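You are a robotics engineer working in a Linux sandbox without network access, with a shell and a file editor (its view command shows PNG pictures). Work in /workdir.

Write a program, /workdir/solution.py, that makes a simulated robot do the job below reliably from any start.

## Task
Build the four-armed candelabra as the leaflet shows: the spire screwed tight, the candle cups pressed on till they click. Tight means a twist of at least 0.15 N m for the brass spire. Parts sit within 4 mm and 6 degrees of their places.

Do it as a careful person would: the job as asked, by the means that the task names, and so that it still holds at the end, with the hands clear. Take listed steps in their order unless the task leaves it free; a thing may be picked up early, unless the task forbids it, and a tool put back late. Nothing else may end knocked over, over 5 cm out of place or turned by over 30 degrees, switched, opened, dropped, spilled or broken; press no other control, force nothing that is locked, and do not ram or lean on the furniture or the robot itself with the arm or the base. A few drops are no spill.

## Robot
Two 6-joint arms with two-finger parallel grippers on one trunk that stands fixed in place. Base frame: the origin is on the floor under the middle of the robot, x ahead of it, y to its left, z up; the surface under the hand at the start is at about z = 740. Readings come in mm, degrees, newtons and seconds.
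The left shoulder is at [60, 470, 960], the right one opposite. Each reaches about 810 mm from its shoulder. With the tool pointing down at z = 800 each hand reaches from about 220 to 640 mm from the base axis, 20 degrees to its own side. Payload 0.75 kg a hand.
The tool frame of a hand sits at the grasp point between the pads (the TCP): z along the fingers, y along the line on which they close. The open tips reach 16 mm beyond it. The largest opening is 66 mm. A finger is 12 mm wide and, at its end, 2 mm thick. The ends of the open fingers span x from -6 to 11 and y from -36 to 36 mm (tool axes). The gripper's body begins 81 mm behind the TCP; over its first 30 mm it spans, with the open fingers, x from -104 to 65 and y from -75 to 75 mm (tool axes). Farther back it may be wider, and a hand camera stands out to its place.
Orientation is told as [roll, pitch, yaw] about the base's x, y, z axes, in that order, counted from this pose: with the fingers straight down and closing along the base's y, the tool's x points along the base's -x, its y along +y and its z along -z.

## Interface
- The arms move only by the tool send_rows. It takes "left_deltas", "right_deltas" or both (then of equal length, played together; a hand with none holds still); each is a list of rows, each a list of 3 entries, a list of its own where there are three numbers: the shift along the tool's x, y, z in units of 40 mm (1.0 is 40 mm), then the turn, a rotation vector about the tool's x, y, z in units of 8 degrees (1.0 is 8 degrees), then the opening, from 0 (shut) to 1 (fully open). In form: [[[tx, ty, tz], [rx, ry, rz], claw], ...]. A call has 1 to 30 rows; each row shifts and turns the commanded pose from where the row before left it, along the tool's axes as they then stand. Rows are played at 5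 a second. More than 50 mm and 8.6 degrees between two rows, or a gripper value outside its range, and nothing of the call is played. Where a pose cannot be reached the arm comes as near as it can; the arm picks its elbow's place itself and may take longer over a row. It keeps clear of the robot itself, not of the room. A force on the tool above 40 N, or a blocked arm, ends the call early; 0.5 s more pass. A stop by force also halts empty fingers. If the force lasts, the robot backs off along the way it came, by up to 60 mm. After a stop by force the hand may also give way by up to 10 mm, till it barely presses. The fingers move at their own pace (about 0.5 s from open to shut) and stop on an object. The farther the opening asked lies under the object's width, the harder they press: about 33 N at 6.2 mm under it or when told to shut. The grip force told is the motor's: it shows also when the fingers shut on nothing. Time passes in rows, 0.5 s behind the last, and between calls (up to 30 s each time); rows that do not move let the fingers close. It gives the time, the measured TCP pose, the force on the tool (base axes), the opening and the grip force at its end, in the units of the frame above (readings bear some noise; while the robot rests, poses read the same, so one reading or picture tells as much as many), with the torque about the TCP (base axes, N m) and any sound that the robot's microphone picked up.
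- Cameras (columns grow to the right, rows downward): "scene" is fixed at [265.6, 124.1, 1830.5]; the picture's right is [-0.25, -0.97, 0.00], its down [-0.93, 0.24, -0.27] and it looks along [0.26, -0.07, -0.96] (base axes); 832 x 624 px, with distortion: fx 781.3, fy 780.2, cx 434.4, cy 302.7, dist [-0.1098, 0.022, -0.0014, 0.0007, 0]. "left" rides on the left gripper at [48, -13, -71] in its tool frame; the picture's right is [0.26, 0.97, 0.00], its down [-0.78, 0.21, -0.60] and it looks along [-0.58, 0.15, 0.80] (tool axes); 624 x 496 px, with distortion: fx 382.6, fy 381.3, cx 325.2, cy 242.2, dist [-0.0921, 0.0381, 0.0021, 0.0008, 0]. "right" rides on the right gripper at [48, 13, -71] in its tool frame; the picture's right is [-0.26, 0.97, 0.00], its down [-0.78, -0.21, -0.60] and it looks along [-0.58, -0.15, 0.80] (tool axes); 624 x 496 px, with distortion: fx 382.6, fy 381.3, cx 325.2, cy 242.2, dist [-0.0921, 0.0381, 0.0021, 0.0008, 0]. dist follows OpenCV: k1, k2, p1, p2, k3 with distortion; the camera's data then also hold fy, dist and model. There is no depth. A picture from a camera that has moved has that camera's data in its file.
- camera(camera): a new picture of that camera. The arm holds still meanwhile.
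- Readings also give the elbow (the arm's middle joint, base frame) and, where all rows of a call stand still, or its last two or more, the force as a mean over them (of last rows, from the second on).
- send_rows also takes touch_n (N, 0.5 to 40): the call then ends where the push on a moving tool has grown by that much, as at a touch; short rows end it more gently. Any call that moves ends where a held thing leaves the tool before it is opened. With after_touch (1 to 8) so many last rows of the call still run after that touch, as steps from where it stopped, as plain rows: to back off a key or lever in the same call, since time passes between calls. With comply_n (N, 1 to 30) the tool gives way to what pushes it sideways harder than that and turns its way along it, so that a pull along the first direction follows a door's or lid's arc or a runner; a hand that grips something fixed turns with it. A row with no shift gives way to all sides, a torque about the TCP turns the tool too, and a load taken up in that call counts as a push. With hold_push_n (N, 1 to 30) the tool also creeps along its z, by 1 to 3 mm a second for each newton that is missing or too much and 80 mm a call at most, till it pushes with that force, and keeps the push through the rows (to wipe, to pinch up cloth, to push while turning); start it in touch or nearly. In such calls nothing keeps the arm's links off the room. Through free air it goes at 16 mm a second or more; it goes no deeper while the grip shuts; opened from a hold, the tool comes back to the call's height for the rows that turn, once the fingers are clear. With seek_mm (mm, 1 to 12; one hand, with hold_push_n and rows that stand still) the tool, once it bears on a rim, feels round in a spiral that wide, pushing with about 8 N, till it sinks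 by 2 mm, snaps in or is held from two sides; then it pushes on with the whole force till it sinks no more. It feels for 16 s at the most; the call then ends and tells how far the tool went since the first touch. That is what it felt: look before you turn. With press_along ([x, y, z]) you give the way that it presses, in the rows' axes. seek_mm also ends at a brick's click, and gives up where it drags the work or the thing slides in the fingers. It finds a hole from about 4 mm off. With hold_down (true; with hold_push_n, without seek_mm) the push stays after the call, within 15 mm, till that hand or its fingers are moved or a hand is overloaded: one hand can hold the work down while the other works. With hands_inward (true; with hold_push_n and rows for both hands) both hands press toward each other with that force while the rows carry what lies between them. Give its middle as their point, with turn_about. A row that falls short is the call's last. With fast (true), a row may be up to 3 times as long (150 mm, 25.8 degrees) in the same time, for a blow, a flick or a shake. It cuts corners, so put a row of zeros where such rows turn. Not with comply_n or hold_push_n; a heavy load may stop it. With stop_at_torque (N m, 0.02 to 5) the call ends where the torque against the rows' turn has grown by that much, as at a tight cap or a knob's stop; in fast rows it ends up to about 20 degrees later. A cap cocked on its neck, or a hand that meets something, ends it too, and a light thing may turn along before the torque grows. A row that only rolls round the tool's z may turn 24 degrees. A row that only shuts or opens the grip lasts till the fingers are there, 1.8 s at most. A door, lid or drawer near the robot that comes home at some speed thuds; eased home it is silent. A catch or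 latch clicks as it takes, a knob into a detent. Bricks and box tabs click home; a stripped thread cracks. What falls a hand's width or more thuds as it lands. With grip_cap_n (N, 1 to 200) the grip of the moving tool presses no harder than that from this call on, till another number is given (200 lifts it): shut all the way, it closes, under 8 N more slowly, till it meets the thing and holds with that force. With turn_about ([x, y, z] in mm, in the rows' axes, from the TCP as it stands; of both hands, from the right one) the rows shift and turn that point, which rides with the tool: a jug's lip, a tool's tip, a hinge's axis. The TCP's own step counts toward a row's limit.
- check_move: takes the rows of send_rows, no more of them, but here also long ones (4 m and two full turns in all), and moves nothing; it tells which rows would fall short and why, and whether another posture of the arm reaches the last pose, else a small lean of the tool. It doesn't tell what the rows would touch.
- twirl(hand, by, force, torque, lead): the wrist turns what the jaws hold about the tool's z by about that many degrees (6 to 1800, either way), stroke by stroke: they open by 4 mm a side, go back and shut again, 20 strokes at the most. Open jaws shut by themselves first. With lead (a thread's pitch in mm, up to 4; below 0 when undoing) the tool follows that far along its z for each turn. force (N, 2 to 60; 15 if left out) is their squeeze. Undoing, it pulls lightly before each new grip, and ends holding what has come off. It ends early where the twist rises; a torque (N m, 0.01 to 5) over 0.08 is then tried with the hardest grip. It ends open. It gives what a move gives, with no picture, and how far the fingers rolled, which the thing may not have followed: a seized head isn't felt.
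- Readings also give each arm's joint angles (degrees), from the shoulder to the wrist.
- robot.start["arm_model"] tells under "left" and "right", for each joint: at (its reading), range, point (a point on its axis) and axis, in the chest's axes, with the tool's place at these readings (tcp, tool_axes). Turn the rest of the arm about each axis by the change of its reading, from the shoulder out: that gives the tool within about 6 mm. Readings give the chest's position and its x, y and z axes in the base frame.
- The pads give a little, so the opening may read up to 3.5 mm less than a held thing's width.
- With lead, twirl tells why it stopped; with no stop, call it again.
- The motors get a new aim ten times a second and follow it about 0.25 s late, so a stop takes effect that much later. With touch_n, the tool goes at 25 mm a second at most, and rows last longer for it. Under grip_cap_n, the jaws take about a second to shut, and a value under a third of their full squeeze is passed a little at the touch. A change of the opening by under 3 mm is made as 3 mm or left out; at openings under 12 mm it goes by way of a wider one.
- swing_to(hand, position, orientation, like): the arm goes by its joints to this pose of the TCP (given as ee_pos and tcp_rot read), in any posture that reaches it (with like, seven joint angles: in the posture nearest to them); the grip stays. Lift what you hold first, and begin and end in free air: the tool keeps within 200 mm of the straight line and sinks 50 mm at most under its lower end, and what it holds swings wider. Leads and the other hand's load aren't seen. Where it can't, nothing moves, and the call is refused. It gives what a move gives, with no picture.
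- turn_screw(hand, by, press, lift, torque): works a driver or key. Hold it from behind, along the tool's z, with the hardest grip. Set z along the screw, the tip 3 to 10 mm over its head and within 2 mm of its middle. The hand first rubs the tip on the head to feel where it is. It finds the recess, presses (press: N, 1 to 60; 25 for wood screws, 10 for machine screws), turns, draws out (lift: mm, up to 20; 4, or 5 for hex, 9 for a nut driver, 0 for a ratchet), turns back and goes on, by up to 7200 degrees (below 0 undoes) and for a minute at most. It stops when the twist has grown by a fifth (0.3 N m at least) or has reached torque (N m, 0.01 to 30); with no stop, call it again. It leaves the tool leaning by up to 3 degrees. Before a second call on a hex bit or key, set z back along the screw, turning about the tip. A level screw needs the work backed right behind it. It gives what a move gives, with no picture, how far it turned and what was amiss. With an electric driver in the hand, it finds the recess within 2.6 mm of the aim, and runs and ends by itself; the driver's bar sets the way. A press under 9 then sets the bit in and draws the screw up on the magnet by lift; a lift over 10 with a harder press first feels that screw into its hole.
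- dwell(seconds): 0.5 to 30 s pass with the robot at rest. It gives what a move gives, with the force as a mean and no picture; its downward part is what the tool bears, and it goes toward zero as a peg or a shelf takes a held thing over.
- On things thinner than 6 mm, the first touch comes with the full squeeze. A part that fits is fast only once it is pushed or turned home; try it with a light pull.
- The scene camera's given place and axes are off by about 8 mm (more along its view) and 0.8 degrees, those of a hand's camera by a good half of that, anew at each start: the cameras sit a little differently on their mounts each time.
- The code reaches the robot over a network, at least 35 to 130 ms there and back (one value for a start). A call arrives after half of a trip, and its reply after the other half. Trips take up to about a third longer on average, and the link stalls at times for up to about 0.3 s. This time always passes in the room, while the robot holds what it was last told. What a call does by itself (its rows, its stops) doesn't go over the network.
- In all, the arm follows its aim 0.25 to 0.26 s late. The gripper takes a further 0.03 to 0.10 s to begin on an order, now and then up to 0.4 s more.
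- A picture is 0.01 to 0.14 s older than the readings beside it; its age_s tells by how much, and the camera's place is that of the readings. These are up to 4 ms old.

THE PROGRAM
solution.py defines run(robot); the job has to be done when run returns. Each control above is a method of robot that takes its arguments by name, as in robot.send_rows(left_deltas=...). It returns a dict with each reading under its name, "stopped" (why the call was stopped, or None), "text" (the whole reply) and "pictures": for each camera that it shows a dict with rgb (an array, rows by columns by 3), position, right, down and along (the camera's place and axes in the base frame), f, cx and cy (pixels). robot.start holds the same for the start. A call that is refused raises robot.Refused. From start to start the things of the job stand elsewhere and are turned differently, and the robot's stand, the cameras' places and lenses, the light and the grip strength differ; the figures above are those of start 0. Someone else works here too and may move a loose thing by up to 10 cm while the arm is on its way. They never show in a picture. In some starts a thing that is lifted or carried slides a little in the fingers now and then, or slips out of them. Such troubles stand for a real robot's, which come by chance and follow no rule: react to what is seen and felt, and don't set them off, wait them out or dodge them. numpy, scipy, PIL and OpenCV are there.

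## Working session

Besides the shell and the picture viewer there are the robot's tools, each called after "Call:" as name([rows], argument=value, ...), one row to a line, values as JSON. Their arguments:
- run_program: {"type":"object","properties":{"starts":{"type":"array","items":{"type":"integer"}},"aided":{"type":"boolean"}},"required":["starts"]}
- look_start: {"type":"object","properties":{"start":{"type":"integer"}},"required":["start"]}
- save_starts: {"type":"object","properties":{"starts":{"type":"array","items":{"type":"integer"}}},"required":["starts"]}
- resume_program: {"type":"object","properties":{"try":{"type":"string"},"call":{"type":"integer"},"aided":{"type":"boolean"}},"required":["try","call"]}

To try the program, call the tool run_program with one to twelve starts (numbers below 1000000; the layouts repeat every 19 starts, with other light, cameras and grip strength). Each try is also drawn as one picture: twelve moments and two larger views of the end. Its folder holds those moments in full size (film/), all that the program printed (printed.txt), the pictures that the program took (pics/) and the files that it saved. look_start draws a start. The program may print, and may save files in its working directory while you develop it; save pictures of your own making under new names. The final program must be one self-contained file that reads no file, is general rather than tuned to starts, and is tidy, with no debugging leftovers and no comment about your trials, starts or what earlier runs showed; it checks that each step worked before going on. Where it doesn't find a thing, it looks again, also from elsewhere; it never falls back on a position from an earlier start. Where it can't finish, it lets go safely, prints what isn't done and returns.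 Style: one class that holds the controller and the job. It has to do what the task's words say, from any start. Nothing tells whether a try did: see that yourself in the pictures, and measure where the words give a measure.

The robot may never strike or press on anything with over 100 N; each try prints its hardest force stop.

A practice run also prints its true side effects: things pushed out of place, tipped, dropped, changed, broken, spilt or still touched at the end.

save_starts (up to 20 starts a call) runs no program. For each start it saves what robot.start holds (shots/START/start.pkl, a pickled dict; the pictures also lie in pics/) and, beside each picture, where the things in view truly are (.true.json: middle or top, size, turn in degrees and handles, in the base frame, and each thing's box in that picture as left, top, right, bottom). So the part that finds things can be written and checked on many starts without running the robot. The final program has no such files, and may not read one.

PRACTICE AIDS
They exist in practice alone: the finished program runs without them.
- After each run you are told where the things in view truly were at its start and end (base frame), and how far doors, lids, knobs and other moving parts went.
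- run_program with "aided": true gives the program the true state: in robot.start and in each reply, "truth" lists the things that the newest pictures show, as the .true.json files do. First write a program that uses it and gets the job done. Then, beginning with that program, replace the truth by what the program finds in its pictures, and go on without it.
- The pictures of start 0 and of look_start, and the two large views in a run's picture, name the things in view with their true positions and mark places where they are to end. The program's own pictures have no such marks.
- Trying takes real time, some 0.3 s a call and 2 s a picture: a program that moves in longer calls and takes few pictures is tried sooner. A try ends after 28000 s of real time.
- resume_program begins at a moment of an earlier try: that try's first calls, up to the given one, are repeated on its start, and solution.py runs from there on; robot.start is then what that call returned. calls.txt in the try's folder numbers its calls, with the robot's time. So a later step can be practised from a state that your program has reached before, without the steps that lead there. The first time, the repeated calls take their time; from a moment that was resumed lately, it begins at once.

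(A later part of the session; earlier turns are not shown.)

```bash
cd /workdir && cat src/o_job.py
```

```text
    # ------------------------------------------------------------ going and looking

    def moved(self, hand, stopped):
        """Makes sure that a move has ended freely, with the load still in the hand."""
        arm = self.arms[hand]
        if arm.held and self.gap(hand) < 0.6 * arm.width - 2:
            part, arm.held, arm.load = arm.held, None, 0.0
            part.pose = rested(part.kind, self.tool(hand) @ arm.grip, self.tray)
            self.lose(part, "has slipped out")
        if stopped:
            self.doubt = EVERYTHING
            raise Trouble(f"the {hand} arm was stopped: {stopped}")

    def lose(self, part, how):
        part.sure, part.failures, self.doubt = False, part.failures + 1, max(self.doubt, SOMETHING)
        if part is self.pending:
            self.pending, self.built = None, self.built[:-1]
        raise Trouble(f"the {part.kind} {how}")

    def go(self, hand, goal):
        """Takes the arm to a posture if there is a free way; tells whether there was."""
        path = self.route(hand, goal) if np.isfinite(goal).all() else None
        if path is not None:
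            self.moved(hand, self.sweep(hand, path))
        return path is not None

    def park(self, hand):
        return np.abs(self.joints(hand) - PARK).max() < 0.1 or self.go(hand, PARK)

    def travel(self, hand, tool):
        if not self.go(hand, inverse(hand, tool)) and not (self.park(OTHER[hand]) and self.go(hand, inverse(hand, tool))):
            raise Trouble(f"the {hand} arm has no free way")

    def look(self, hand, points, eyes=(), **wishes):
        """A view of the points from another side than from these eyes; an empty list if none can be had."""
        for q in self.viewpoints(hand, points, eyes, **wishes):
            if self.go(hand, q):
                return [self.snap(hand)]
        return []

    def eye(self, hand, tool):
        return (tool @ self.mount(hand))[:3, 3]

    def survey(self):
        """Pictures of the whole table from all cameras."""
        views = []
        for hand in HANDS:
            self.park(OTHER[hand])
            for q in SURVEY[spare_room(self.room(), hand, SURVEY, OPEN, COARSE_PROBES) > 14]:
                views += [self.snap(hand)] if self.go(hand, q) else []
            self.park(hand)
        return [self.snap("scene")] + views

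    def look_around(self, place):
        """Pictures of a place on the table from all sides that can be reached."""
        views, points = [], place + lattice([-40, 0, 40], [-40, 0, 40], [10])
        for hand in HANDS:
            self.park(OTHER[hand])
            for _ in range(3):
                views += self.look(hand, points, [v.pose[:3, 3] for v in views], ranges=(270, 340), heights=(35, 50, 65, 80))
            self.park(hand)
        return [self.snap("scene")] + views

    # ------------------------------------------------------------ knowing where things are

    def missing(self):
        return {kind: count - sum(p.kind == kind and p.sure for p in self.parts) for kind, count in COUNT.items()}

    def metal(self, views, low=TABLE_LOW, high=TABLE_HIGH):
        """The volume of metal that the views show, without the leaflet's print."""
        volume = metal_volume(views, low, high)
        cells = np.argwhere(volume)
        x, y, z = carry(invert(self.leaflet), low + cells * CELL).T
        volume[tuple(cells[(x > 0.57 * z - 4) & (np.abs(y) < 230) | (over_floor(self.tray, low + cells * CELL) < -1)].T)] = 0
        return volume

    def search_seats(self, views):
        """Looks whether a lost part of the kind that is due has ended on its seat."""
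        for part in [p for p in self.parts if not p.sure and p.hand and p.kind in SEATS and p.kind == self.due()]:
            heights, cover = np.arange(PROUD.get(part.kind, 0), SEATS[part.kind][2], 8), cover_of(self.standing())
            for seat in [] if self.pending else self.open_seats(part.kind):
                seen = max((judge(part.kind, seat @ shift(0, 0, z), views, cover, self.tray, (5, 3, 2)) for z in heights),
                           key=lambda p: p.merit)
                miss = step_between(nearest_like(part.kind, seat, seen.pose), seen.pose)
                if seen.merit > 0.62 and norm(miss[:2]) < 5 and norm(miss[3:5]) < 0.2:
                    part.pose, part.sure = seen.pose, True
                    self.await_check(part, invert(self.built[0].pose) @ nearest_like(part.kind, seat, seen.pose))
                    break

    def search(self, views, least=LEAST_MERIT, low=TABLE_LOW, high=TABLE_HIGH):
        """Looks for the parts whose places are not known. Returns the place of most of the metal that is left over."""
        self.search_seats(views)
        volume, known = self.metal(views, low, high), self.standing()
        for found in find_parts(views, self.missing(), volume, low, known, self.tray, least):
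            missed = [p for p in self.parts if p.kind == found.kind and not p.sure]
            if missed:
                part = min(missed, key=lambda p: norm(p.pose[:3, 3] - found.pose[:3, 3]))
                part.pose, part.sure = found.pose, True
            else:
                self.parts.append(SimpleNamespace(kind=found.kind, pose=found.pose, sure=True, failures=0, hand=None,
                                                  fast=found.kind not in PROUD))
        rest = ndimage.uniform_filter(np.abs(volume).sum(2), 15)
        return np.r_[low[:2] + CELL * np.array(np.unravel_index(rest.argmax(), rest.shape)), TABLE]

    def search_near(self, place, least):
        reach = np.array([140, 140, 200])
        self.search(self.look_around(place), least, np.maximum(TABLE_LOW, place - reach), np.minimum(TABLE_HIGH, place + reach))

    def search_all(self, views):
        """Searches the whole table, and looks more closely wherever metal is left over while a part is missing."""
        for least in (0.7, 0.62, LEAST_MERIT):
            place = self.search(views, least)
            if not any(self.missing().values()):
                break
            views += self.look_around(place)
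        else:
            self.search(views)

    def place_tray(self, views):
        self.tray = find_tray(views)
        self.furniture, self.rack.pose = furniture(self.tray, self.leaflet), self.tray @ RACK_PLACE

    def take_stock(self):
        """Finds lost parts near where they were; failing that, checks everything against new views of the table."""
        for part in [p for p in self.parts if not p.sure] * (self.doubt == SOMETHING):
            if not part.sure:
                self.search_near(part.pose[:3, 3], 0.75)
        if self.doubt == EVERYTHING or not all(p.sure for p in self.parts):
            views = self.survey()
            self.place_tray(views)
            if self.built:
                self.find_work(views)
            for part in self.loose():
                seen = judge(part.kind, part.pose, views, cover_of(self.standing(part)), self.tray, (5, 3, 2))
                part.pose, part.sure = seen.pose, seen.merit > 0.7
            self.search_all(views)
        self.parts, self.doubt = [p for p in self.parts if p.sure], NOTHING

    def refit(self, part, views):
        """Fits a loose part to new views; returns by how many mm it was off. It counts as lost if they don't show it."""
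        cover, before = cover_of(self.standing(part)), part.pose
        fits = [judge(part.kind, before, views, cover, self.tray, spans, 220) for spans in ((3, 2, 1.5), (9, 7, 5, 3, 2, 1.5))]
        best = max(fits, key=lambda p: p.merit)
        best = max([best] + [judge(part.kind, pose, views, cover, self.tray, (3, 2, 1.5), 220) for pose in look_alikes(best)[1:]],
                   key=lambda p: p.merit * (1.03 if p is best else 1))
        if min(best.merit, judge(part.kind, best.pose, views[-1:], cover, self.tray, (1.5,), 400).merit) < LEAST_MERIT / 2:
            self.lose(part, "is not where it was")
        part.pose = nearest_like(part.kind, best.pose, before)
        return norm(carry(part.pose, SHAPES[part.kind].inner) - carry(before, SHAPES[part.kind].inner)).max()

    def follow_work(self, views, parts, others=()):
        """Fits upright parts that hang together to new views; returns the views as the fit has placed their cameras."""
        shape, pose = joint_shape(parts), facing(self.tray[:3, 2], parts[0].pose[:3, 0], parts[0].pose[:3, 3])
        still, pushed = (fit([belief(shape, pose, (4, 4, 1.5, 0.004, 0.004, 0.02), pose), *map(copy, others)], views, spans,
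                             cover_of([]), [0.2] + [1.5] * (len(views) - 1), 400) for spans in ((3, 2, 2), (9, 6, 3, 2)))
        work = pushed if pushed.support > 1.1 * still.support else still
        if work.support < LEAST_SUPPORT:
            self.doubt = EVERYTHING
            raise Trouble(f"the {parts[0].kind} is not where it was")
        move_together(parts, work.pose)
        return work.views

    def find_work(self, views):
        """Finds the candelabra in views of the whole table, wherever it has been moved."""
        foot, shape = self.built[0].pose, joint_shape(self.built)
        places = [p[:2, 3] - foot[:2, 3] for p in propose("foot", self.metal(views), TABLE_LOW, 1)]
        guesses = [foot] + [shift(*place, 0) @ foot @ turn(2, yaw) for place in places for yaw in rad(np.arange(0, 360, 15))]
        fits = [fit([belief(shape, pose, (6, 6, 1.5, 0.004, 0.004, 0.1), pose)], best_views(views, shape, pose, 6), (10, 6, 3, 2),
                    cover_of([])) for pose in guesses]
        move_together(self.built, max(fits, key=lambda b: b.support * (1.25 if b is fits[0] else 1)).pose)

    def held_belief(self, hand, slip=np.zeros(6)):
        """Where the held part is; it can slide along the pads and turn, most easily about the line on which they close."""
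        arm, pads = self.arms[hand], shift(PAD_MIDDLE, 0, 8)
        pivot = self.tool(hand) @ pads
        return belief(SHAPES[arm.held.kind], pivot @ nudged(np.eye(4), slip) @ invert(pads) @ arm.grip, GRIP_SPREAD, pivot)

    def regard(self, hand, views):
        """Finds how the held part sits in the fingers, where it may have slid or swung; returns by how many mm."""
        arm, cover, before = self.arms[hand], cover_of(self.standing()), self.arms[hand].grip
        slips = [np.zeros(6), *self.chance.normal(size=(20, 6)) * GRIP_SPREAD * ([2.5, 1, 2.5, 1, 3.5, 1] if arm.firm else [3, 3, 3, 7, 4, 7])]
        fits = [fit([self.held_belief(hand, slip)], views, (7, 5, 3, 2, 1.5), cover, [0.2] + [1.5] * (len(views) - 1)) for slip in slips]
        best = max(fits, key=lambda b: b.support * min(1, b.count / (fits[0].count + 1)) * (1.25 if b is fits[0] else 1))
        arm.held.pose = best.pose
        arm.grip, points = invert(self.tool(hand)) @ best.pose, best.shape.inner
        return norm(carry(nearest_like(arm.held.kind, arm.grip, before), points) - carry(before, points)).max()

    def inspect(self, hand):
        """Looks how the held part sits, from the side too if it seems to have moved far; returns by how many mm."""
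        arm, views = self.arms[hand], [self.snap(hand)]
        before, slip = arm.grip, self.regard(hand, views)
        if slip > 6:
            views += self.look(OTHER[hand], carry(arm.held.pose, SHAPES[arm.held.kind].inner), [views[0].pose[:3, 3]])
            arm.grip = before
            slip = self.regard(hand, views)
        return slip

    def check_slip(self, hand, slip):
        if slip > 6:
            raise Trouble(f"the {self.arms[hand].held.kind} has shifted in the fingers")

    # ------------------------------------------------------------ taking and setting down

    def grip(self, hand, opening):
        arm = self.arms[hand]
        arm.opening = opening
        return self.play(hand, self.rows_to(hand, [arm.command] * 4))

    def take(self, part, move, plan):
        """Looks at a part, planning anew if it lies otherwise than thought, and grips it. Returns the hand."""
        views, shape = [], SHAPES[part.kind]
        for _ in range(4):
            hand, grasp = move.hand, invert(part.pose) @ move.start @ move.grasp
            hover = part.pose @ grasp @ shift(0, 0, -HOVER)
            self.park(OTHER[hand])
            views = views or self.look(hand, carry(part.pose, shape.inner), [self.eye(hand, hover)])
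            self.travel(hand, hover)
            views.append(self.snap(hand))
            if self.refit(part, views) < 2.5:
                break
            move = plan()
            if not move:
                raise Trouble(f"the {part.kind} cannot be taken as it lies")
        else:
            self.lose(part, "does not lie still")
        arm = self.arms[hand]
        arm.grip, arm.width, arm.release, arm.firm = invert(grasp), move.width, move.opening, move.firm
        self.close_on(hand, part)
        return hand

    def close_on(self, hand, part):
        """Moves in on a part from just before it, and grips it."""
        arm = self.arms[hand]
        tool, arm.opening = part.pose @ invert(arm.grip), arm.release
        self.moved(hand, self.glide(hand, tool @ shift(0, 0, -24)))
        self.settle(hand, tool @ shift(0, 0, -24), 1.5, 1)
        self.moved(hand, self.glide(hand, tool, 6, free=False))
        self.grip(hand, 0)
        if not (0.7 if arm.firm else 0.5) * arm.width - 1 < self.gap(hand) < arm.width + 3.5:
            self.grip(hand, arm.release)
            self.glide(hand, tool @ shift(0, 0, -HOVER))
            self.lose(part, "was missed by the fingers")
        arm.held, arm.load, arm.width, part.hand = part, MASS[part.kind], min(arm.width, self.gap(hand) + 3), hand

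    def lift(self, hand):
        self.moved(hand, self.glide(hand, shift(0, 0, LIFT) @ self.tool(hand), 7, free=False))
        self.inspect(hand)

    def let_go(self, hand):
        """Opens the fingers and draws them back."""
        arm = self.arms[hand]
        part, tool = arm.held, self.tool(hand)
        part.pose, arm.held, arm.load = tool @ arm.grip, None, 0.0
        self.relax(hand)
        self.grip(hand, arm.release)
        self.moved(hand, self.glide(hand, tool @ shift(0, 0, -HOVER), 7, free=False))

    def set_down(self, hand, pose):
        """Sets the held part down in this pose, on the table or in the rack."""
        arm = self.arms[hand]
        part = arm.held
        if part.kind == "arm" and pose[2, 2] > 0.99 and norm(pose[:2, 3] - self.rack.pose[:2, 3]) < 80:
            self.put_on(hand, pose, TENON, [self.rack])
            return self.let_go(hand)
        self.travel(hand, shift(0, 0, LIFT - 10) @ pose @ invert(arm.grip))
        self.check_slip(hand, self.inspect(hand))
        tool = nearest_like(part.kind, pose, part.pose) @ invert(arm.grip)
        self.moved(hand, self.glide(hand, shift(0, 0, 8) @ tool, 8))
        self.moved(hand, self.glide(hand, shift(0, 0, -2.5) @ tool, 3, free=False))
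        self.let_go(hand)
        part.pose = rested(part.kind, part.pose, self.tray)

    def put_aside(self, hand):
        """Sets the held part down out of the way: in a pose in which it rests or else as upright as can be."""
< truncated lines 275-394 >
...eturn np.hypot(x, y) < 6 and z < max(0.4 * slide, PROUD.get(part.kind, 0) + 3.5)

    def put_on(self, hand, goal, slide, hosts):
        """Slides the held part onto its seat, while the other hand watches from the side. Returns where it went."""
        arm, seat, eyes = self.arms[hand], invert(hosts[0].pose) @ goal, []
        part = arm.held
        self.travel(hand, goal @ shift(0, 0, slide + 12) @ invert(arm.grip))
        try:
            for _ in range(2):
                self.watch(hand, goal, slide, eyes)
                goal, entered = self.enter(hand, seat, slide, hosts)
                if entered and self.drive_home(hand, goal, slide):
                    return goal
                self.withdraw(hand, goal, slide + 12)
        except Trouble:
            if arm.held and part.kind == "cup" and part.fast:
                return goal
            if arm.held:
                self.withdraw(hand, goal, slide + 16)
            raise
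        part.failures, arm.firm = part.failures + 1, False
        raise Trouble(f"the {part.kind} does not go on")

    def twist(self, hand):
        """The torque that is read against a clockwise roll of the tool, friction included."""
        return -np.dot(self.reply[hand + "_ft_torque"], self.tool(hand)[:3, 2])

    def screw(self, hand, goal):
        """Turns the spire, which the hand holds on the rod's tip, stroke by stroke till it is tight.

        Long strokes run it down till the twist rises. Short ones then tighten it as far as the pads hold."""
        arm, friction, snug, firm = self.arms[hand], [], False, 0
        height, spire = np.clip(self.height_over(hand, goal)[2], 0, THREAD), arm.held
        spire.pose, arm.held, arm.load = goal @ shift(0, 0, height), None, 0.0
        try:
            self.park(OTHER[hand])
            for stroke in range(24):
                start, twists = SIDE[hand] * arm.q[5], []
                for step in range(1, 5) if snug else ():
                    self.roll(hand, start + rad(3.5) * step)
                    twists.append(self.twist(hand) - np.mean(friction))
                snug = np.mean(twists[1:]) > TIGHT / 2 if snug else bool(self.roll(hand, STROKE, 11, stop_at_torque=0.12))
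                firm += bool(twists) and np.sort(twists)[-2] > TIGHT + 0.02
                height = max(0, height - (SIDE[hand] * arm.q[5] - start) / (2 * np.pi) * PITCH)
                self.note(stroke, snug, twists, height)
                self.relax(hand)
                self.grip(hand, SPIRE_OPENING)
                if firm == 3:
                    break
                self.moved(hand, self.roll(hand, rad(7) * (stroke % 3) - STROKE))
                friction.append(-self.twist(hand))
                self.anchor(hand)
                spire.pose = self.seats("spire")[0] @ shift(0, 0, height)
                self.follow_work([self.snap(hand)], self.built)
                tool = nearest_like("spire", spire.pose @ shift(0, 0, 19.5 - height) @ turn(0, np.pi), self.tool(hand))
                self.settle(hand, tool @ shift(-2 * snug, 0, 0), 0.7)
                self.relax(hand)
                self.grip(hand, 0)
                if self.gap(hand) < 14:
                    break
        finally:
            spire.fast, arm.grip = firm > 0, invert(self.tool(hand)) @ spire.pose
            self.grip(hand, SPIRE_OPENING)
            self.glide(hand, self.tool(hand) @ shift(0, 0, -HOVER - 12), 7, free=False)

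    def await_check(self, part, seat):
        """Counts a part as built in at this pose on the foot, till a look tells whether it is home."""
        self.pending, part.seat, part.tries = part, seat, 0
        self.built.append(part)

    def release(self, hand, goal):
        return self.screw(hand, goal) if self.arms[hand].held.kind == "spire" else self.let_go(hand)

    def install(self, hand, goal, slide):
        seat = invert(self.built[0].pose) @ goal
        goal = self.put_on(hand, goal, slide, self.built)
        self.await_check(self.arms[hand].held, seat)
        self.release(hand, goal)

    def measure_seat(self, part, views):
        """Fits the part that was put on last. Returns how far over its seat it is, which is infinite if it isn't there."""
        shape, hosts, spread = SHAPES[part.kind], self.built[:-1], (1.5, 1.5, 4, 0.04, 0.04, 0.04)
        views = self.follow_work(views, hosts, [belief(shape, part.pose, spread)])
        home = hosts[0].pose @ part.seat
        guesses = [part.pose, home, facing(home[:3, 2], part.pose[:3, 0], home[:3, 3])]
        seen = max((fit([belief(shape, pose, spread)], views, (6, 4, 3, 2), cover_of(hosts), budget=300) for pose in guesses),
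                   key=lambda b: b.support)
        there = seen.support > LEAST_SUPPORT and filled(shape, seen.pose, seen.views, cover_of(hosts), PAINT[part.kind]) > 0.5
        part.pose = seen.pose
        return abs((invert(home) @ seen.pose)[2, 3]) if there else np.inf

    def secure(self, part):
        """Sees whether the part that was put on last is home and fast. If not, takes hold of it again to make it so."""
        hand, arm = part.hand, self.arms[part.hand]
        hover = part.pose @ invert(arm.grip) @ shift(0, 0, -HOVER)
        if norm(self.tool(hand)[:3, 3] - hover[:3, 3]) > 30:
            self.travel(hand, hover)
        views = [self.snap(hand), self.snap(OTHER[hand])]
        off = self.measure_seat(part, views)
        if off > 2.5:
            points = carry(part.pose, SHAPES[part.kind].inner)
            views += self.look(OTHER[hand], points, [v.pose[:3, 3] for v in views], heights=(8, 20, 35))
            off = self.measure_seat(part, views)
        clicked, goal = part.kind == "cup" and part.fast, self.built[0].pose @ part.seat
        if off == np.inf and not clicked:
            self.lose(part, "has not stayed on its seat")
        if not (clicked or part.fast and off < 2.5 or part.tries == 3):
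            part.tries += 1
            self.close_on(hand, part)
            try:
                self.drive_home(hand, goal, SEATS[part.kind][2])
            finally:
                if arm.held:
                    self.release(hand, goal)
            return
        self.faults += [f"the {part.kind} sits {off:.0f} mm off its seat"] * int(off > 4 and not clicked)
        seat = nearest_like(part.kind, min(self.seats(part.kind), key=lambda s: norm(s[:3, 3] - goal[:3, 3])), part.pose)
        spin = step_between(seat, part.pose)[3:] * dict(arm=[1, 1, 1], hub=[0, 0, 1]).get(part.kind, 0)
        part.pose, self.pending = nudged(seat, np.r_[0, 0, 0, spin]), None

    # ------------------------------------------------------------ the steps

    def loose(self, *kinds):
        """The parts, of these kinds or of any, that are yet to be built in and whose places are known."""
        return [p for p in self.standing(self.rack, *self.built) if p.sure and p.kind in (kinds or COUNT)]

    def seats(self, kind):
        host, seats, _ = SEATS[kind]
        return [p.pose @ seat for p in self.built if p.kind == host for seat in seats]

    def open_seats(self, kind):
        """The seats that wait for a part of this kind, the farthest from the side where such parts lie first."""
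        seats = [s for s in self.seats(kind) if all(p.kind != kind or norm(p.pose[:2, 3] - s[:2, 3]) > 15 for p in self.built)]
        return sorted(seats, key=lambda seat: -remoteness(kind, seat))

    def covered(self, part):
        """Whether another part lies on this one."""
        others = [shape_obstacle(SHAPES[p.kind], p.pose) for p in self.loose() if p is not part]
        rising = carry(shift(0, 0, np.arange(8, LIFT, 3)) @ part.pose, SHAPES[part.kind].cloud[:, :3])
        return np.sum(distances(others, rising).min(0) < 1) > 12

    def free_up(self, parts):
        """Takes up one of these parts, or else a neighbour, by whatever grasp there is, or pushes it into better reach."""
        def apart(a, b):
            return distance_to_shape(SHAPES[a.kind], a.pose, carry(b.pose, SHAPES[b.kind].cloud[:, :3])).min()
        near = [p for p in self.loose() if p.kind != "foot" and any(p is not q and apart(p, q) < FAR for q in parts)]
        for part in sorted([p for p in parts if p.kind != "foot"] + near, key=lambda p: 2 * self.covered(p) + p.failures // 3):
            def plan():
                return self.plan_take(part, self.room(part)) or self.plan_take(part, self.room(part), rough=True)
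            move = plan()
            awkward = not self.plan_take(part, self.furniture)
            stroke = self.plan_push(part) if awkward and (part.failures % 3 < 2 or not move) else None
            if stroke:
                return self.shove(part, *stroke)
            if move:
                part.failures += 1
                return self.lift(self.take(part, move, plan))
        self.doubt, self.patience = EVERYTHING, self.patience - PATIENCE // 4
        raise Trouble(f"no {parts[0].kind} can be taken")

    def stand_foot(self):
        """Clears a way for the foot, which is too heavy to lift, and slides it to the site."""
        foot = self.loose("foot")[0]
        way, blockers = np.linspace(foot.pose[:2, 3], self.site[:2, 3], 12), []
        for part in self.loose(*SEATS):
            apart = norm(carry(part.pose, SHAPES[part.kind].cloud[:, :3])[:, None, :2] - way).min(0)
            blockers += [part] * int(part.failures < 3 and (apart[-1] < 105 or apart.min() < min(68, apart[0] - 3)))
        move = None if blockers else self.plan_drag(foot, self.site)
        if not move:
            return self.free_up(blockers or [foot])
        hand = self.take(foot, move, lambda: self.plan_drag(foot, self.site))
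        arm = self.arms[hand]
        goal = nearest_like("foot", self.site, foot.pose) @ invert(arm.grip)
        try:
            self.moved(hand, self.glide(hand, goal, 6, free=False))
            behind = step_between(self.tool(hand), goal) * [1, 1, 0, 0, 0, 0]
            self.moved(hand, self.glide(hand, nudged(goal, np.clip(behind, -30, 30)), 6, free=False))
        finally:
            if arm.held:
                self.let_go(hand)
        views = [self.snap(hand)]
        views += self.look(OTHER[hand], carry(foot.pose, SHAPES["foot"].inner), [views[0].pose[:3, 3]], ranges=(250, 300))
        seen = fit([belief(SHAPES["foot"], foot.pose, (8, 8, 5, 0.1, 0.1, 0.02), foot.pose)], views, (14, 9, 5, 3, 2),
                   cover_of(self.standing(foot)), [0.2] + [1.5] * (len(views) - 1), 400)
        if seen.support < LEAST_SUPPORT:
            self.lose(foot, "is not where it was left")
        foot.pose, foot.failures = seen.pose, foot.failures + 1
        off = step_between(nearest_like("foot", self.site, foot.pose), foot.pose)
        if norm(off[3:5]) < rad(3) and (norm(off[:2]) < 18 and abs(off[5]) < rad(15) or foot.failures > 3):
            foot.pose = facing(self.site[:3, 2], foot.pose[:3, 0], foot.pose[:3, 3])
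            self.built.append(foot)

    def fetch(self, kind, rise):
        """Takes up a part of this kind for the next seat: one that is easy to bring there, and harder to bring elsewhere."""
        parts, seats = [p for p in self.loose(kind) if not self.covered(p)], self.open_seats(kind)
        for seat in seats:
            best, move, part = -np.inf, None, None
            for regrasp in (False, True):
                for candidate in parts:
                    bonus = remoteness(kind, candidate.pose) / 70
                    better = self.plan_move(candidate, seat[None], rise, max(best - bonus, -12), regrasp)
                    best, move, part = (better.score + bonus, better, candidate) if better else (best, move, part)
            if move:
                return self.lift(self.take(part, move, lambda: self.plan_move(part, seat[None], rise)))
        return self.free_up(self.loose(kind))

    def deliver(self, hand, slide):
        """Brings the held part to a seat, or to a place where it can be taken better."""
        part = self.arms[hand].held
        for seat in self.open_seats(part.kind):
            move = self.plan_move(part, seat[None], slide + 12, -30)
            if move:
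                return self.set_down(hand, move.end) if move.goal is None else self.install(hand, move.end, slide)
        return self.put_aside(hand)

    def advance(self):
        """Does the next thing that brings the job nearer to its end."""
        hand, kind = next((hand for hand in HANDS if self.arms[hand].held), None), self.due()
        if self.site is None:
            self.get_ready()
        elif hand and (self.doubt or self.arms[hand].held.kind != kind):
            self.put_aside(hand)
        elif hand:
            self.deliver(hand, SEATS[kind][2])
        elif self.doubt:
            self.take_stock()
        elif self.pending:
            self.secure(self.pending)
        elif not self.loose(kind):
            self.doubt, self.patience = EVERYTHING, self.patience - PATIENCE // 3
        elif kind == "foot":
            self.stand_foot()
        else:
            self.fetch(kind, SEATS[kind][2] + 12)

    def get_ready(self):
        """Calibrates the robot and finds the tray, the leaflet and the parts."""
        for hand in HANDS:
            self.moved(hand, self.sweep(hand, [PARK]))
        views = self.survey()
        self.leaflet, self.rack = find_leaflet(self.calibrate(views).marks), SimpleNamespace(kind="rack", sure=True)
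        self.place_tray(views)
        place = (self.tray @ shift(-TRAY_HALF[0] - 88, 10 - self.tray[1, 3], 0))[:3, 3]
        self.parts, self.site = [self.rack], facing(self.tray[:3, 2], np.array([1.0, 0, 0]), place)
        self.search_all(views)

    def to_do(self):
        """How many parts of each kind are yet to be built in, in the leaflet's order."""
        left = {kind: count - sum(p.kind == kind and p is not self.pending for p in self.built) for kind, count in COUNT.items()}
        return {kind: count for kind, count in left.items() if count}

    def due(self):
        return next(iter(self.to_do()), None)

    def attempt(self, step, *arguments):
        try:
            step(*arguments)
        except (Trouble, ValueError, self.robot.Refused) as trouble:
            print(trouble)

    def build(self):
        """Does the whole job, and tells what is left undone if it cannot."""
        while self.due() and self.patience > 0:
            before = self.to_do()
            self.attempt(self.advance)
            self.patience = self.patience - 1 if self.to_do() == before else PATIENCE
        for hand in HANDS:
            for _ in range(3):
                self.attempt(self.put_aside if self.arms[hand].held else self.park, hand)
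        self.faults += [f"{count} x {kind} not built in" for kind, count in self.to_do().items()]
        self.faults += [f"the {p.kind} is not fast" for p in self.built if not p.fast]
        print("Not done: " + "; ".join(self.faults) if self.faults else "The candelabra is built.")
```

```bash
cd /workdir && sed -n 272,397p src/o_job.py
```

```text
    def put_aside(self, hand):
        """Sets the held part down out of the way: in a pose in which it rests or else as upright as can be."""
        part = self.arms[hand].held
        for leans in [RESTS[part.kind]] + [[lean, -lean] for lean in range(25, 180, 25)]:
            move = self.plan_move(part, self.rests(part, leans, 180), None, -30, regrasp=False)
            if move:
                self.set_down(hand, move.end)
                return leans is RESTS[part.kind] or self.lose(part, "may have tipped")
        raise Trouble(f"the {part.kind} cannot be set down")

    def shove(self, part, hand, tool, slide):
        """Pushes a part along the table with the fingertips, till the stroke ends or the part jams."""
        self.park(OTHER[hand])
        self.travel(hand, tool @ shift(0, 0, -HOVER))
        self.grip(hand, PUSHING_GAP)
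        self.moved(hand, self.glide(hand, tool @ shift(0, 0, -20)))
        self.settle(hand, tool @ shift(0, 0, -20), 1.5, 1)
        for share in np.linspace(0, 1, int(norm(slide) / 25) + 2):
            goal = shift(*share * slide) @ tool
            self.moved(hand, self.glide(hand, goal, 6, free=False))
            if norm(self.tool(hand)[:3, 3] - goal[:3, 3]) > 10:
                break
        part.pose, self.doubt = shift(*share * slide) @ part.pose, EVERYTHING
        self.moved(hand, self.glide(hand, self.tool(hand) @ shift(0, 0, -HOVER), 7, free=False))
        self.lose(part, "has been pushed to a better place")

    # ------------------------------------------------------------ putting a part on its seat

    def sight(self, hand, seat, slide, hosts):
        """Measures the held part and the mouth of its seat (a pose on the first host) with both hands' cameras.

        Returns the goal: the seat as it lies to the hand."""
        arm, views = self.arms[hand], [self.snap(hand), self.snap(OTHER[hand])]
        self.check_slip(hand, self.regard(hand, views))
        held = self.held_belief(hand)
        self.follow_work(views, hosts, [held])
        frame, cover = hosts[0].pose, cover_of(self.standing())
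        mouth = seat @ shift(0, 0, 0 if arm.held.kind == "arm" else slide)
        shape = solid([cropped(moved(SHAPES[p.kind], invert(frame) @ p.pose), mouth[:3, 3], MOUTH_RANGE) for p in hosts],
                      rod=hosts[0].kind == "foot")
        near = belief(shape, frame, (2, 2, 1.5, 0.015, 0.015, 0.015), frame @ mouth)
        fit([near, held], views, (5, 3, 2, 1.5, 1), cover[norm(cover - near.pivot[:3, 3]) > MOUTH_RANGE + 6], [0.2, 1.5], 300)
        arm.grip = invert(self.tool(hand)) @ held.pose
        return near.pose @ seat if SHAPES[arm.held.kind].folds else nearest_like(arm.held.kind, near.pose @ seat, held.pose)

    def height_over(self, hand, goal):
        """Where the held part's leading end is, in the axes of its goal."""
        arm = self.arms[hand]
        end = shift(0, 0, -TENON * (arm.held.kind == "arm"))
        return (invert(goal @ end) @ self.tool(hand) @ arm.grip @ end)[:3, 3]

    def watch(self, hand, goal, slide, eyes):
        """Brings the other hand's camera to where it sees the seat's mouth, from another side than these eyes."""
        arm, helper = self.arms[hand], OTHER[hand]
        way = goal @ shift(0, 0, np.linspace(0, slide, 4)) @ invert(arm.grip)
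        blocks = [b for tool in [*way, way[0] @ shift(0, 0, -HOVER)] for b in arm_blocks(hand, inverse(hand, tool), OPEN)[:7]]
        mouth = carry(goal, lattice([-5, 5], [-5, 5], np.array([-3, 4, 11]) + (0 if arm.held.kind == "arm" else slide)))
        places = self.viewpoints(helper, mouth, eyes + [self.eye(hand, self.tool(hand))] * 2, heights=(8, 20, 35),
                                 avoid=[block_obstacle(*b) for b in blocks if np.isfinite(b[1]).all()])
        any(self.go(helper, q) for q in places)
        eyes.append(self.eye(helper, self.tool(helper)))

    def enter(self, hand, seat, slide, hosts):
        """Pecks lightly at the seat's mouth with the held part; returns the goal, and whether the part is seen to be in."""
        arm = self.arms[hand]
        for peck in range(3):
            for _ in range(3):
                goal = self.sight(hand, seat, slide, hosts)
                near = norm(self.height_over(hand, goal) - [0, 0, slide + 4.5]) < 3
                self.settle(hand, goal @ shift(0, 0, slide + 4.5) @ invert(arm.grip))
                self.moved(hand, None)
                if near:
                    break
            aside = self.chance.normal(size=2) * 0.3 * peck
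            self.moved(hand, self.glide(hand, goal @ shift(*aside, slide - PECK) @ invert(arm.grip), 3, free=False))
            goal = self.sight(hand, seat, slide, hosts)
            x, y, z = self.height_over(hand, goal)
            if z < slide - PECK / 2 and np.hypot(x, y) < 3.5:
                return goal, True
            self.withdraw(hand, goal, slide + 5)
        return goal, False

    def withdraw(self, hand, goal, height):
        """Draws the held part up along its seat's axis, to this height at least."""
        rise = max(height - self.height_over(hand, goal)[2], 4)
        self.moved(hand, self.glide(hand, shift(*rise * goal[:3, 2]) @ self.tool(hand), 6, free=False))

    def slide_on(self, hand, goal, slide):
        """Lowers the held part along its seat's axis, feeling about where it catches."""
        arm, caught = self.arms[hand], 0
        proud = PROUD.get(arm.held.kind, 0)
        while caught < 9:
            height = self.height_over(hand, goal)[2]
            aim = max(height - (5 if caught else 9 if height > slide - 22 else 36), proud - 3)
            angle, reach = 2.4 * caught, np.interp(caught, [1, 2, 8], [0, 1, 2.2])
            twist = rad(dict(hub=1.8, arm=0.7).get(arm.held.kind, 0) * caught) * (-1) ** caught
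            target = goal @ shift(reach * np.cos(angle), reach * np.sin(angle), aim) @ turn(2, twist)
            self.moved(hand, self.glide(hand, target @ invert(arm.grip), 3 if height - aim < 10 else 6, free=False))
            reached = self.height_over(hand, goal)[2]
            if reached < proud + max(2.5, slide / 10) and aim < proud + 1:
                break
            caught = caught + 1 if reached > aim + 2.5 else 0

    def press(self, hand, goal):
        """Presses the held cup down, harder and harder, till it clicks or gives way."""
        arm = self.arms[hand]
        for force in range(7, 22, 3):
            tool = goal @ shift(0, 0, PROUD["cup"] - 1) @ invert(arm.grip)
            stopped, (x, y, z) = self.push(hand, tool, -force * goal[:3, 2]), self.height_over(hand, goal)
            if stopped or arm.held.fast or np.hypot(x, y) > 6 or z < -9:
                break
        self.relax(hand)

    def drive_home(self, hand, goal, slide):
        """Takes the held part down its seat, and a cup on till it clicks; tells whether it may be let go."""
        part = self.arms[hand].held
        self.slide_on(hand, goal, slide)
        if part.kind == "cup":
            return part.fast or self.press(hand, goal) or part.fast
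        self.regard(hand, [self.snap(hand), self.snap(OTHER[hand])])
        x, y, z = self.height_over(hand, goal)
        return np.hypot(x, y) < 6 and z < max(0.4 * slide, PROUD.get(part.kind, 0) + 3.5)

    def put_on(self, hand, goal, slide, hosts):
        """Slides the held part onto its seat, while the other hand watches from the side. Returns where it went."""
```

```bash
cd /workdir && cat src/n_plan.py src/c_sparts.py
```

```text
    # ------------------------------------------------------------ planning

    def standing(self, *but):
        """The parts that are known to stand or lie somewhere."""
        but += tuple(arm.held for arm in self.arms.values())
        return [p for p in self.parts if p.sure and not any(p is b for b in but)]

    def room(self, *but):
        """The furniture and the parts as obstacles, the lost ones where they were last."""
        parts = self.standing(*but) + [p for p in self.parts if not p.sure]
        return self.furniture + [shape_obstacle(SHAPES[p.kind], p.pose) for p in parts]

    def other_arm(self, hand):
        """The other arm and what it holds, as obstacles."""
        other = OTHER[hand]
        arm, blocks = self.arms[other], arm_blocks(other, self.joints(other), self.gap(other))
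        held = [shape_obstacle(SHAPES[arm.held.kind], self.tool(other) @ arm.grip)] if arm.held else []
        return [block_obstacle(*b) for b in blocks] + held

    def ease(self, hand, q):
        """How well the arm works in these postures: about 0 if well, and minus infinity if not at all."""
        motors = q - self.arms[hand].errors[:6]
        margin = np.degrees(np.minimum(motors - JOINT_MIN, JOINT_MAX - motors))
        with np.errstate(invalid="ignore", over="ignore"):
            strain = np.sum([0, 0.5, 1, 0.5, 1, 0.5] * np.exp(-margin / [9, 4, 12, 9, 14, 9]), -1)
            return np.where(margin.min(-1) > 0, -strain, -np.inf)

    def options(self, hand, kind, poses, grips, rise, seat=False):
        """Rates taking or putting a part at each pose, in each of its like turns and with each grasp.

        Obstacles are left for check, which is only asked about the options that matter."""
        poses = poses[:, None] @ symmetries(kind)
        heights = ((invert(self.tray) @ poses)[:, :, None, 2:3] @ grips.tools)[..., 0, :]
        likely = (heights[..., 2] < 0.2) & (np.abs(heights[..., 1]) < 0.75) & (heights[..., 3] > 5)
        if seat and kind == "spire":
            likely &= (grips.tools[:, 2, 2] < -np.cos(rad(6))) & (grips.tools[:, 2, 3] < 24)
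        likely[likely] = (heights[likely] @ HAND_CORNERS.T).min(-1) > -GRAZE
        pose, spin, grip = np.nonzero(likely)
        tools, score = poses[pose, spin] @ grips.tools[grip], np.full(likely.shape, -np.inf)
        score[likely] = self.ease(hand, inverse(hand, tools)) - (0.5 if seat else 1.5) * tools[:, 2, 1] ** 2
        return SimpleNamespace(hand=hand, poses=poses, grips=grips, rise=rise, seat=seat, score=score,
                               best=score.max(1), checked=np.zeros(score.shape, bool))

    def check(self, table, entry, room):
        """Lowers the score of one option by how tight its way in and out is."""
        hand, grips, (pose, spin, grip) = table.hand, table.grips, entry
        tool = table.poses[pose, spin] @ grips.tools[grip]
        up = shift(0, 0, np.linspace(0, table.rise, int(table.rise / 16) + 2)[1:]) @ tool
        q = inverse(hand, np.concatenate([tool @ shift(0, 0, -np.array([0, 8, 22, HOVER])), up]))
        ease, spare = self.ease(hand, q), np.inf
        if ease.min() == -np.inf or np.abs(np.diff(q[np.r_[3:-1:-1, 4:len(q)]], axis=0)).max() > 0.5:
            spare = -1
        for postures, gap in [(q[:1], grips.openings[grip]), (q[1:4], grips.openings[grip]), (q[4:], grips.widths[grip]),
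                              (q[3:4], grips.openings[grip] if table.seat else OPEN)]:
            spare = spare if spare < 0 else min(spare, spare_room(room, hand, postures, gap).min() + grips.leeways[grip])
        table.score[entry] -= np.exp(-spare / 3) + 0.5 * (ease[0] - ease.min()) if spare >= 0 else np.inf
        table.checked[entry], table.best[pose, grip] = True, table.score[pose, :, grip].max()

    def best_moves(self, takes, goals, rests, room, least):
        """The best chain of moves from a take, by way of rests, to a goal; None if none scores above the least.

        Each argument holds one table for each hand. Returns the chain's score and its first move."""
        merits = takes[0].grips.merits
        while True:
            holding, resting = [np.array([t.best.max(0) for t in goals])], []
            for _ in range(2 if rests else 0):
                at_rest = np.array([t.best for t in rests])
                resting.append(np.max(at_rest + (merits + holding[-1])[:, None], (0, 2)) - REGRASP)
                holding.append(np.maximum(holding[-1], np.max(at_rest + resting[-1][:, None], 1)))
            total = np.array([t.best[0] for t in takes]) + merits + holding[-1]
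            if total.max() <= least:
                return None
            hand, grip = np.unravel_index(total.argmax(), total.shape)
            chain = [(takes[hand], 0, grip)]
            for level in range(len(resting), 0, -1):
                if holding[level][hand, grip] > holding[level - 1][hand, grip]:
                    rest = np.argmax(at_rest[hand, :, grip] + resting[level - 1])
                    chain.append((rests[hand], rest, grip))
                    onward = at_rest[:, rest] + merits + holding[level - 1]
                    hand, grip = np.unravel_index(onward.argmax(), onward.shape)
                    chain.append((rests[hand], rest, grip))
            chain.append((goals[hand], goals[hand].best[:, grip].argmax(), grip))
            chain = [(table, (pose, table.score[pose, :, grip].argmax(), grip)) for table, pose, grip in chain]
            if all(table.checked[entry] for table, entry in chain):
                (take, (_, spin, grip)), (put, (goal, put_spin, _)) = chain[:2]
                return SimpleNamespace(score=total.max(), hand=take.hand, start=take.poses[0, spin], grasp=take.grips.tools[grip],
                                       width=take.grips.widths[grip], opening=take.grips.openings[grip],
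                                       firm=not take.grips.leeways[grip], end=put.poses[goal, put_spin],
                                       goal=goal if len(chain) == 2 else None)
            for table, entry in chain:
                if not table.checked[entry]:
                    self.check(table, entry, room)

    def rests(self, part, leans, away):
        """Poses with these leans in which a part can wait on free places of the table or the tray, so far from the site."""
        shape, spots = SHAPES[part.kind], lattice(np.arange(275, 560, 15.0), np.arange(-440, 441, 20.0), [TABLE])
        spots[:, 2] -= over_floor(self.tray, spots)
        others = [shape_obstacle(SHAPES[p.kind], p.pose) for p in self.standing(part)] + self.furniture[2:]
        spokes = np.vstack([turn(2, np.arange(12) * np.pi / 6)[:, :3, 0], [0, 0, 0]])
        free = distances(others, spots[:, None] + 0.8 * shape.reach * spokes + [0, 0, 8]).min(1) > 14
        free &= np.abs(over_floor(self.tray, spots[:, None] + (0.8 * shape.reach + 11) * spokes)).max(1) < FELT / 2
        centre = self.built[0].pose if self.built else self.site
        spots = spots[free & (norm(spots[:, :2] - centre[:2, 3]) > away + shape.reach)]
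        spots = np.unique([spots[norm(spots[:, :2] - wish).argmin()] for wish in WAITING_PLACES], axis=0)
        turns = [turn(2, yaw) @ turn(int(part.kind != "arm"), rad(lean)) @ shift(*-shape.middle)
                 for lean in leans for yaw in rad(np.arange(0, 360, 15) if lean else np.arange(0, 90, 15)[:1 + 2 * shape.folds])]
        poses = [rested(part.kind, shift(*spot) @ t, self.tray) for spot in spots for t in turns]
        if part.kind == "arm" and leans is RESTS["arm"]:
            room, body = self.room(part, self.rack), shape.cloud[::4, :3]
            upright = [self.rack.pose @ shift(0, y, 0) @ way for y in RACK_HOLES for way in QUARTERS[::2]]
            poses += [pose for pose in upright if distances(room, carry(pose, body)).min() > 6]
        return np.array(poses)

    def choice_of(self, part, found):
        """A table of grasps whose merits are shuffled the more, the more often the part has given trouble."""
        grips = grasp_table(found)
        grips.merits = grips.merits + 0.25 * min(part.failures, 4) * self.chance.normal(size=len(found))
        return grips

    def plan_take(self, part, room, rough=False):
        """The best grasp of a part, whatever is to follow; None if there is none."""
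        grips = self.choice_of(part, grasps(part.kind, rough))
        takes = [self.options(hand, part.kind, part.pose[None], grips, LIFT) for hand in HANDS]
        return self.best_moves(takes, takes, [], room, -30)

    def plan_move(self, part, goals, rise, least=-12.0, regrasp=True):
        """The first move of the best way to bring a part, held or not, to one of the goals; None if there is no way.

        The goals are seats that it enters from the height rise, or without that places to set it down."""
        room, holder = self.room(part), next((arm for arm in self.arms.values() if arm.held is part), None)
        hold = [(invert(holder.grip), holder.width, holder.release, 0.0, 2.5)] if holder else []
        grips = self.choice_of(part, hold + grasps(part.kind) * (regrasp or not holder))
        takes = [self.options(hand, part.kind, part.pose[None], grips, LIFT) for hand in HANDS]
        fits = [self.options(hand, part.kind, goals, grips, rise or LIFT, bool(rise)) for hand in HANDS]
        for take, put in zip(takes, fits) if holder else ():
            take.checked[:], take.best[:] = True, -np.inf
            take.best[0, 0] = 0 if holder is self.arms[take.hand] else -np.inf
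            put.best[:, 0] += 0 if holder.firm or not rise else -np.inf
        move = self.best_moves(takes, fits, [], room, least)
        least = move.score if move else least
        if regrasp and least < -REGRASP and (holder or self.best_moves(takes, takes, [], room, -30)):
            poses = self.rests(part, RESTS[part.kind], 100)
            rests = [self.options(hand, part.kind, poses, grips, LIFT) for hand in HANDS]
            move = self.best_moves(takes, fits, rests, room, least) or move
        return move

    def plan_drag(self, foot, site):
        """The best grasp by which to slide the foot, which is too heavy to lift, to the site; None if there is none."""
        room, grips, end = self.room(foot), self.choice_of(foot, grasps("foot")), nearest_like("foot", site, foot.pose)
        way = np.array([nudged(foot.pose, share * step_between(foot.pose, end)) for share in np.linspace(0, 1, 6)])
        tables = [self.options(hand, "foot", way, grips, 10) for hand in HANDS]
        while True:
            total = np.array([table.score.mean(0) for table in tables]) + grips.merits
            hand, spin, grip = np.unravel_index(total.argmax(), total.shape)
            table, unchecked = tables[hand], np.flatnonzero(~tables[hand].checked[:, spin, grip])
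            if total.max() == -np.inf:
                return None
            if not len(unchecked):
                return SimpleNamespace(score=total.max(), hand=table.hand, start=table.poses[0, spin], end=table.poses[-1, spin],
                                       grasp=grips.tools[grip], width=grips.widths[grip], opening=grips.openings[grip], firm=True, goal=0)
            self.check(table, (unchecked[0], spin, grip), room)

    def plan_push(self, part):
        """The best stroke by which the fingertips push a part toward a shoulder: the hand, its first pose and its shift."""
        body, strokes = carry(part.pose, SHAPES[part.kind].cloud[::3, :3]), []
        middle, room, full_room = body.mean(0), self.room(part), self.room()
        behind, below, bearing, tilt, roll = lattice([7, 14, 24], [-3, 1, 5], *map(rad, (range(-90, 91, 15), range(0, 80, 10),
                                                                                         range(0, 360, 45)))).T
        turns = turn(2, bearing) @ turn(1, np.pi - tilt) @ turn(2, roll) @ shift(0, 0, -14)
        for heading, length in lattice(rad(range(0, 360, 15)), [40, 80, 140]):
            way = (self.tray @ turn(2, heading))[:3, 0]
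            if distances(self.furniture, body + np.linspace(0, length, 8)[:, None, None] * way).min() < -2.5:
                continue
            tips = middle - np.outer(np.max((middle - body) @ way) + behind, way) - np.outer(below, UP)
            tools, slides = shift(*tips.T) @ turns, np.outer(length + behind, way)
            for hand in HANDS:
                gain = norm(middle - shoulder(hand)) - norm(middle + length * way - shoulder(hand))
                if gain > 0.25 * length:
                    ease = np.minimum(*(self.ease(hand, inverse(hand, t)) for t in (tools, shift(*slides.T) @ tools)))
                    score = ease + gain / 25 + below / 6 - behind / 30
                    strokes += [(score[i], hand, tools[i], slides[i]) for i in np.flatnonzero(score > -np.inf)]
        back = shift(0, 0, -np.array([0, 12, 28, HOVER]))
        for _, hand, tool, slide in sorted(strokes, key=lambda stroke: -stroke[0]):
            if distances(full_room, hand_points(tool, PUSHING_GAP, COARSE_PROBES)).min() < 3:
                continue
            along = shift(*np.outer(np.linspace(0, 1, 16), slide).T) @ tool
            q = inverse(hand, np.concatenate([tool @ back, along, along[-1] @ back]))
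            if self.ease(hand, q).min() > -np.inf and spare_room(full_room, hand, q[:4], PUSHING_GAP).min() > 3 \
                    and spare_room(room, hand, q[4:], PUSHING_GAP).min() > 3:
                return hand, tool, slide
        return None

    def route(self, hand, goal):
        """Postures by which the arm gets to the goal with room to spare."""
        arm, start, room = self.arms[hand], self.joints(hand), self.room() + self.other_arm(hand)
        load = carry(arm.grip, thinned(SHAPES[arm.held.kind].cloud[:, :3], 7)) if arm.held else None
        gap = self.gap(hand) if arm.held else arm.opening
        ends = forward(hand, np.array([start, goal]))
        spare_at_ends = spare_room(room, hand, np.array([start, goal]), gap, COARSE_PROBES, load)

        def passable(a, b, margin):
            count = int(np.abs(b - a) @ JOINT_LEVERS / 24) + 2
            q = np.linspace(a, b, count)
            tools = forward(hand, q)
            away = np.maximum(norm(tools[:, None, :3, 3] - ends[:, :3, 3]), 100 * norm(q[:, None] - [start, goal]))
            wanted = np.minimum(margin, (spare_at_ends - 1.5 + 0.2 * away).min(1))
            return all(np.all(spare_room(room, hand, q[k::4], gap, COARSE_PROBES, load) >= wanted[k::4]) for k in range(min(4, count)))

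        raised = shift(0, 0, np.array([50, 110, 180, 250]))[:, None] @ ends
        across = [nudged(a, step_between(a, b) * share) for a, b in raised for share in (1 / 3, 2 / 3)]
        tucked = np.array([start, goal]) + rad([[0, -15, 0, 0, 0, 0], [0, -35, 10, 0, 0, 0]])[:, None]
        vias = np.vstack([inverse(hand, np.concatenate([*raised, across, ends @ shift(0, 0, -70)])), *tucked, PARK])
        for margin, extra in ((16, 0), (12, 30), (5, 60)):
            scatter = np.linspace(start, goal, extra) + self.chance.normal(size=(extra, 6)) * rad([20, 20, 25, 30, 25, 30])
            nodes = np.vstack([vias, scatter])
            nodes = nodes[self.ease(hand, nodes) > -np.inf]
            nodes = np.vstack([start, goal, nodes[spare_room(room, hand, nodes, gap, COARSE_PROBES, load) > margin]])
            cost, clear = norm((nodes[:, None] - nodes) * JOINT_LEVERS) + 40, set()
            while True:
                before = sparse.csgraph.dijkstra(cost, indices=1, return_predecessors=True)[1]
                if before[0] < 0:
                    break
                path = [0]
                while path[-1] != 1:
                    path.append(before[path[-1]])
                for i, j in zip(path, path[1:]):
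                    if (i, j) not in clear and not passable(nodes[i], nodes[j], margin):
                        cost[i, j] = cost[j, i] = 0
                        break
                    clear.add((i, j))
                else:
                    return nodes[path[1:]]
        return None

    def viewpoints(self, hand, points, eyes, ranges=(170, 220, 290), heights=(12, 28, 45, 62), avoid=()):
        """Postures, the best first, in which a hand's camera sees the points from another side than these eyes."""
        centre = points.mean(0)
        bearing, height, distance, roll = lattice(rad(np.arange(0, 360, 15)), rad(heights), ranges,
                                                  rad([0, -35, 35, -70, 70, -110, 110, 180])).T
        aimed = shift(*centre) @ turn(2, bearing) @ turn(0, -np.pi / 2 - height) @ turn(2, roll) @ shift(0, 0, -distance)
        cameras = aimed @ turn(0, rad(-9))
        q = inverse(hand, cameras @ invert(self.mount(hand)))
        score = 0.5 * self.ease(hand, q) - distance / 200 - 0.1 * np.nan_to_num(norm(q - self.joints(hand)))
        for eye in eyes:
            score -= 2.5 * np.abs(unit(aimed[:, :3, 2] * [2, 2, 1]) @ unit((centre - eye) * [2, 2, 1])) ** 3
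        room, cover, rated = self.room() + self.other_arm(hand) + list(avoid), cover_of(self.standing()), []
        cover = cover[norm(cover - centre) < 260]
        screens = arm_blocks(OTHER[hand], self.joints(OTHER[hand]), self.gap(OTHER[hand]))
        order = np.argsort(-score)[:np.sum(score > -np.inf)]
        for batch in (order[i:i + 20] for i in range(0, len(order), 20)):
            if len(rated) > 2 and score[batch[0]] < max(merit for merit, _ in rated):
                break
            for i in batch[spare_room(room, hand, q[batch], OPEN, COARSE_PROBES) > 14]:
                view = copy(self.sample_views[hand])
                view.pose, view.blocks = cameras[i], screens + hand_blocks(forward(hand, q[i]), OPEN)[:2]
                facing_eye = points + 6 * unit(cameras[i, :3, 3] - points)
                rated.append((score[i] - 4 * (1 - in_sight(view, facing_eye, cover).mean()), i))
        return [q[i] for _, i in sorted(rated, reverse=True)[:5]]
SOCKET, PIN, TENON = 29.0, 72.0, 22.0
QUARTERS = turn(2, np.arange(4) * np.pi / 2)
TRAY_HALF, FELT, RIM = np.array([120.3, 360.3]), 12.0, 7.2
RACK_PLACE, RACK_HOLES = shift(-10, 250, 46), (-75, -25, 25, 75)
PEGS = [(85, -140 - 60 * i, 3, 12) for i in range(4)] + [(95, 90, 3, 12), (90, 150, 4, 12), (75, 235, 4, 14), (80, 320, 4, 14)] \
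    + [(x, y, 6, 15) for x in (-80, 5) for y in (-190, -280)]


def make_tray():
    (x, y), pegs = TRAY_HALF, [turned([r, 0, r, h, 0, h], (x, y, FELT)) for x, y, r, h in PEGS]
    rims = [bar((x - RIM, -y, 0), (x, y, FELT), 2), bar((-x, y - RIM, 0), (x, y, FELT), 2)]
    return solid(rims + [moved(rim, QUARTERS[2]) for rim in rims] + pegs + [moved(SHAPES["rack"], RACK_PLACE)])


def make_shapes():
    def hole(x, y, z, half):
        return turned([half + 1, z, half, z, half, z - 1], (x, y, 0), square=True)

    socket = [turned([0, 0, 9.4, 0, 9.4, 26.7, 0, 26.7], (SOCKET, 0, 0)), hole(SOCKET, 0, 26.7, 4.2), bar((12, -3, 6), (20.5, 3, 22.5))]
    return dict(
        rack=solid([bar((-12, -95, -32), (12, 95, 0), 1.2)] + [hole(0, y, 0, 4.4) for y in RACK_HOLES], folds=2),
        foot=solid([turned([0, 0, 62.5, 0, 62.5, 6, 61.5, 8.5, 55, 11, 45, 18, 28, 25, 15.5, 29.5, 15.3, 34, 0, 34]),
                    turned([3.5, 34, 3.5, 164, 2.4, 171], square=True), turned([3, 169, 3, 186, 0, 186])], folds=4, rod=True),
        stem=solid([turned([5, 1, 5, 0, 14, 0, 14.3, 3, 10.8, 5.8, 10.1, 9.7, 15.3, 15, 18, 21.3, 18.7, 27.7, 17, 34.8, 12.9, 45.8,
                            9.8, 55, 9.8, 59, 12.6, 63.5, 13.4, 66, 5, 66, 5, 65])], folds=0),
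        hub=solid([turned([0, 0, 12.4, 0, 12.4, 40, 0, 40]), hole(0, 0, 40, 3.7)]
                  + [moved(piece, quarter) for quarter in QUARTERS for piece in socket], folds=4),
        knop=solid([turned([4.9, 1, 4.9, 0, 12, 0, 12, 3, 9.7, 5.5, 13.2, 12, 14.3, 17, 13.2, 22, 9.7, 28.5, 12, 31, 12, 34,
                            4.9, 34, 4.9, 33])], folds=0),
        spire=solid([turned([3.4, 1, 3.4, 0, 11.2, 0, 11.2, 14, 6.3, 19.7, 9.3, 26.3, 8.5, 29, 4.2, 36, 2.9, 46, 0.7, 58, 0, 58])],
                    folds=0),
        arm=solid([turned([0, -22, 3.1, -22, 4, -20.5, 4, 0], square=True),
                   turned([0, 0, 7, 0, 7, 3.5, 6.5, 5.5, 6.5, 20.4, 4.4, 25, 1.5, 27.7, 0, 27.7]),
                   tube([6, 14.8, 16, 18.1, 25, 14.1, 30.1, 6.6, 33.9, -2, 41.2, -11.6, 52, -15, 62.4, -11.2, 69.5, -3.7, 72, 4.7], 3.5),
                   turned([3.5, 4.7, 6.7, 9, 6.8, 20, 9.4, 24, 9.4, 24.6, 3.5, 24.6, 3.5, 42, 1.3, 45.4, 0, 45.4], (PIN, 0, 0))],
                  folds=1),
        pan=solid([turned([4.3, 1, 4.3, 0, 10, 0, 18, 3, 24.1, 8.5, 24.1, 9, 18, 5, 7.9, 3, 7.9, 10, 4.3, 10, 4.3, 9])], folds=0),
        cup=solid([turned([4.5, 1, 4.5, 0, 8.8, 0, 8.8, 3.6, 6.9, 7, 7.6, 12.2, 12.4, 16.5, 12.7, 33.3, 15.6, 37.3, 15.6, 38, 11.6, 38,
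                           10.3, 33, 10, 19, 0, 19])], folds=0))
```

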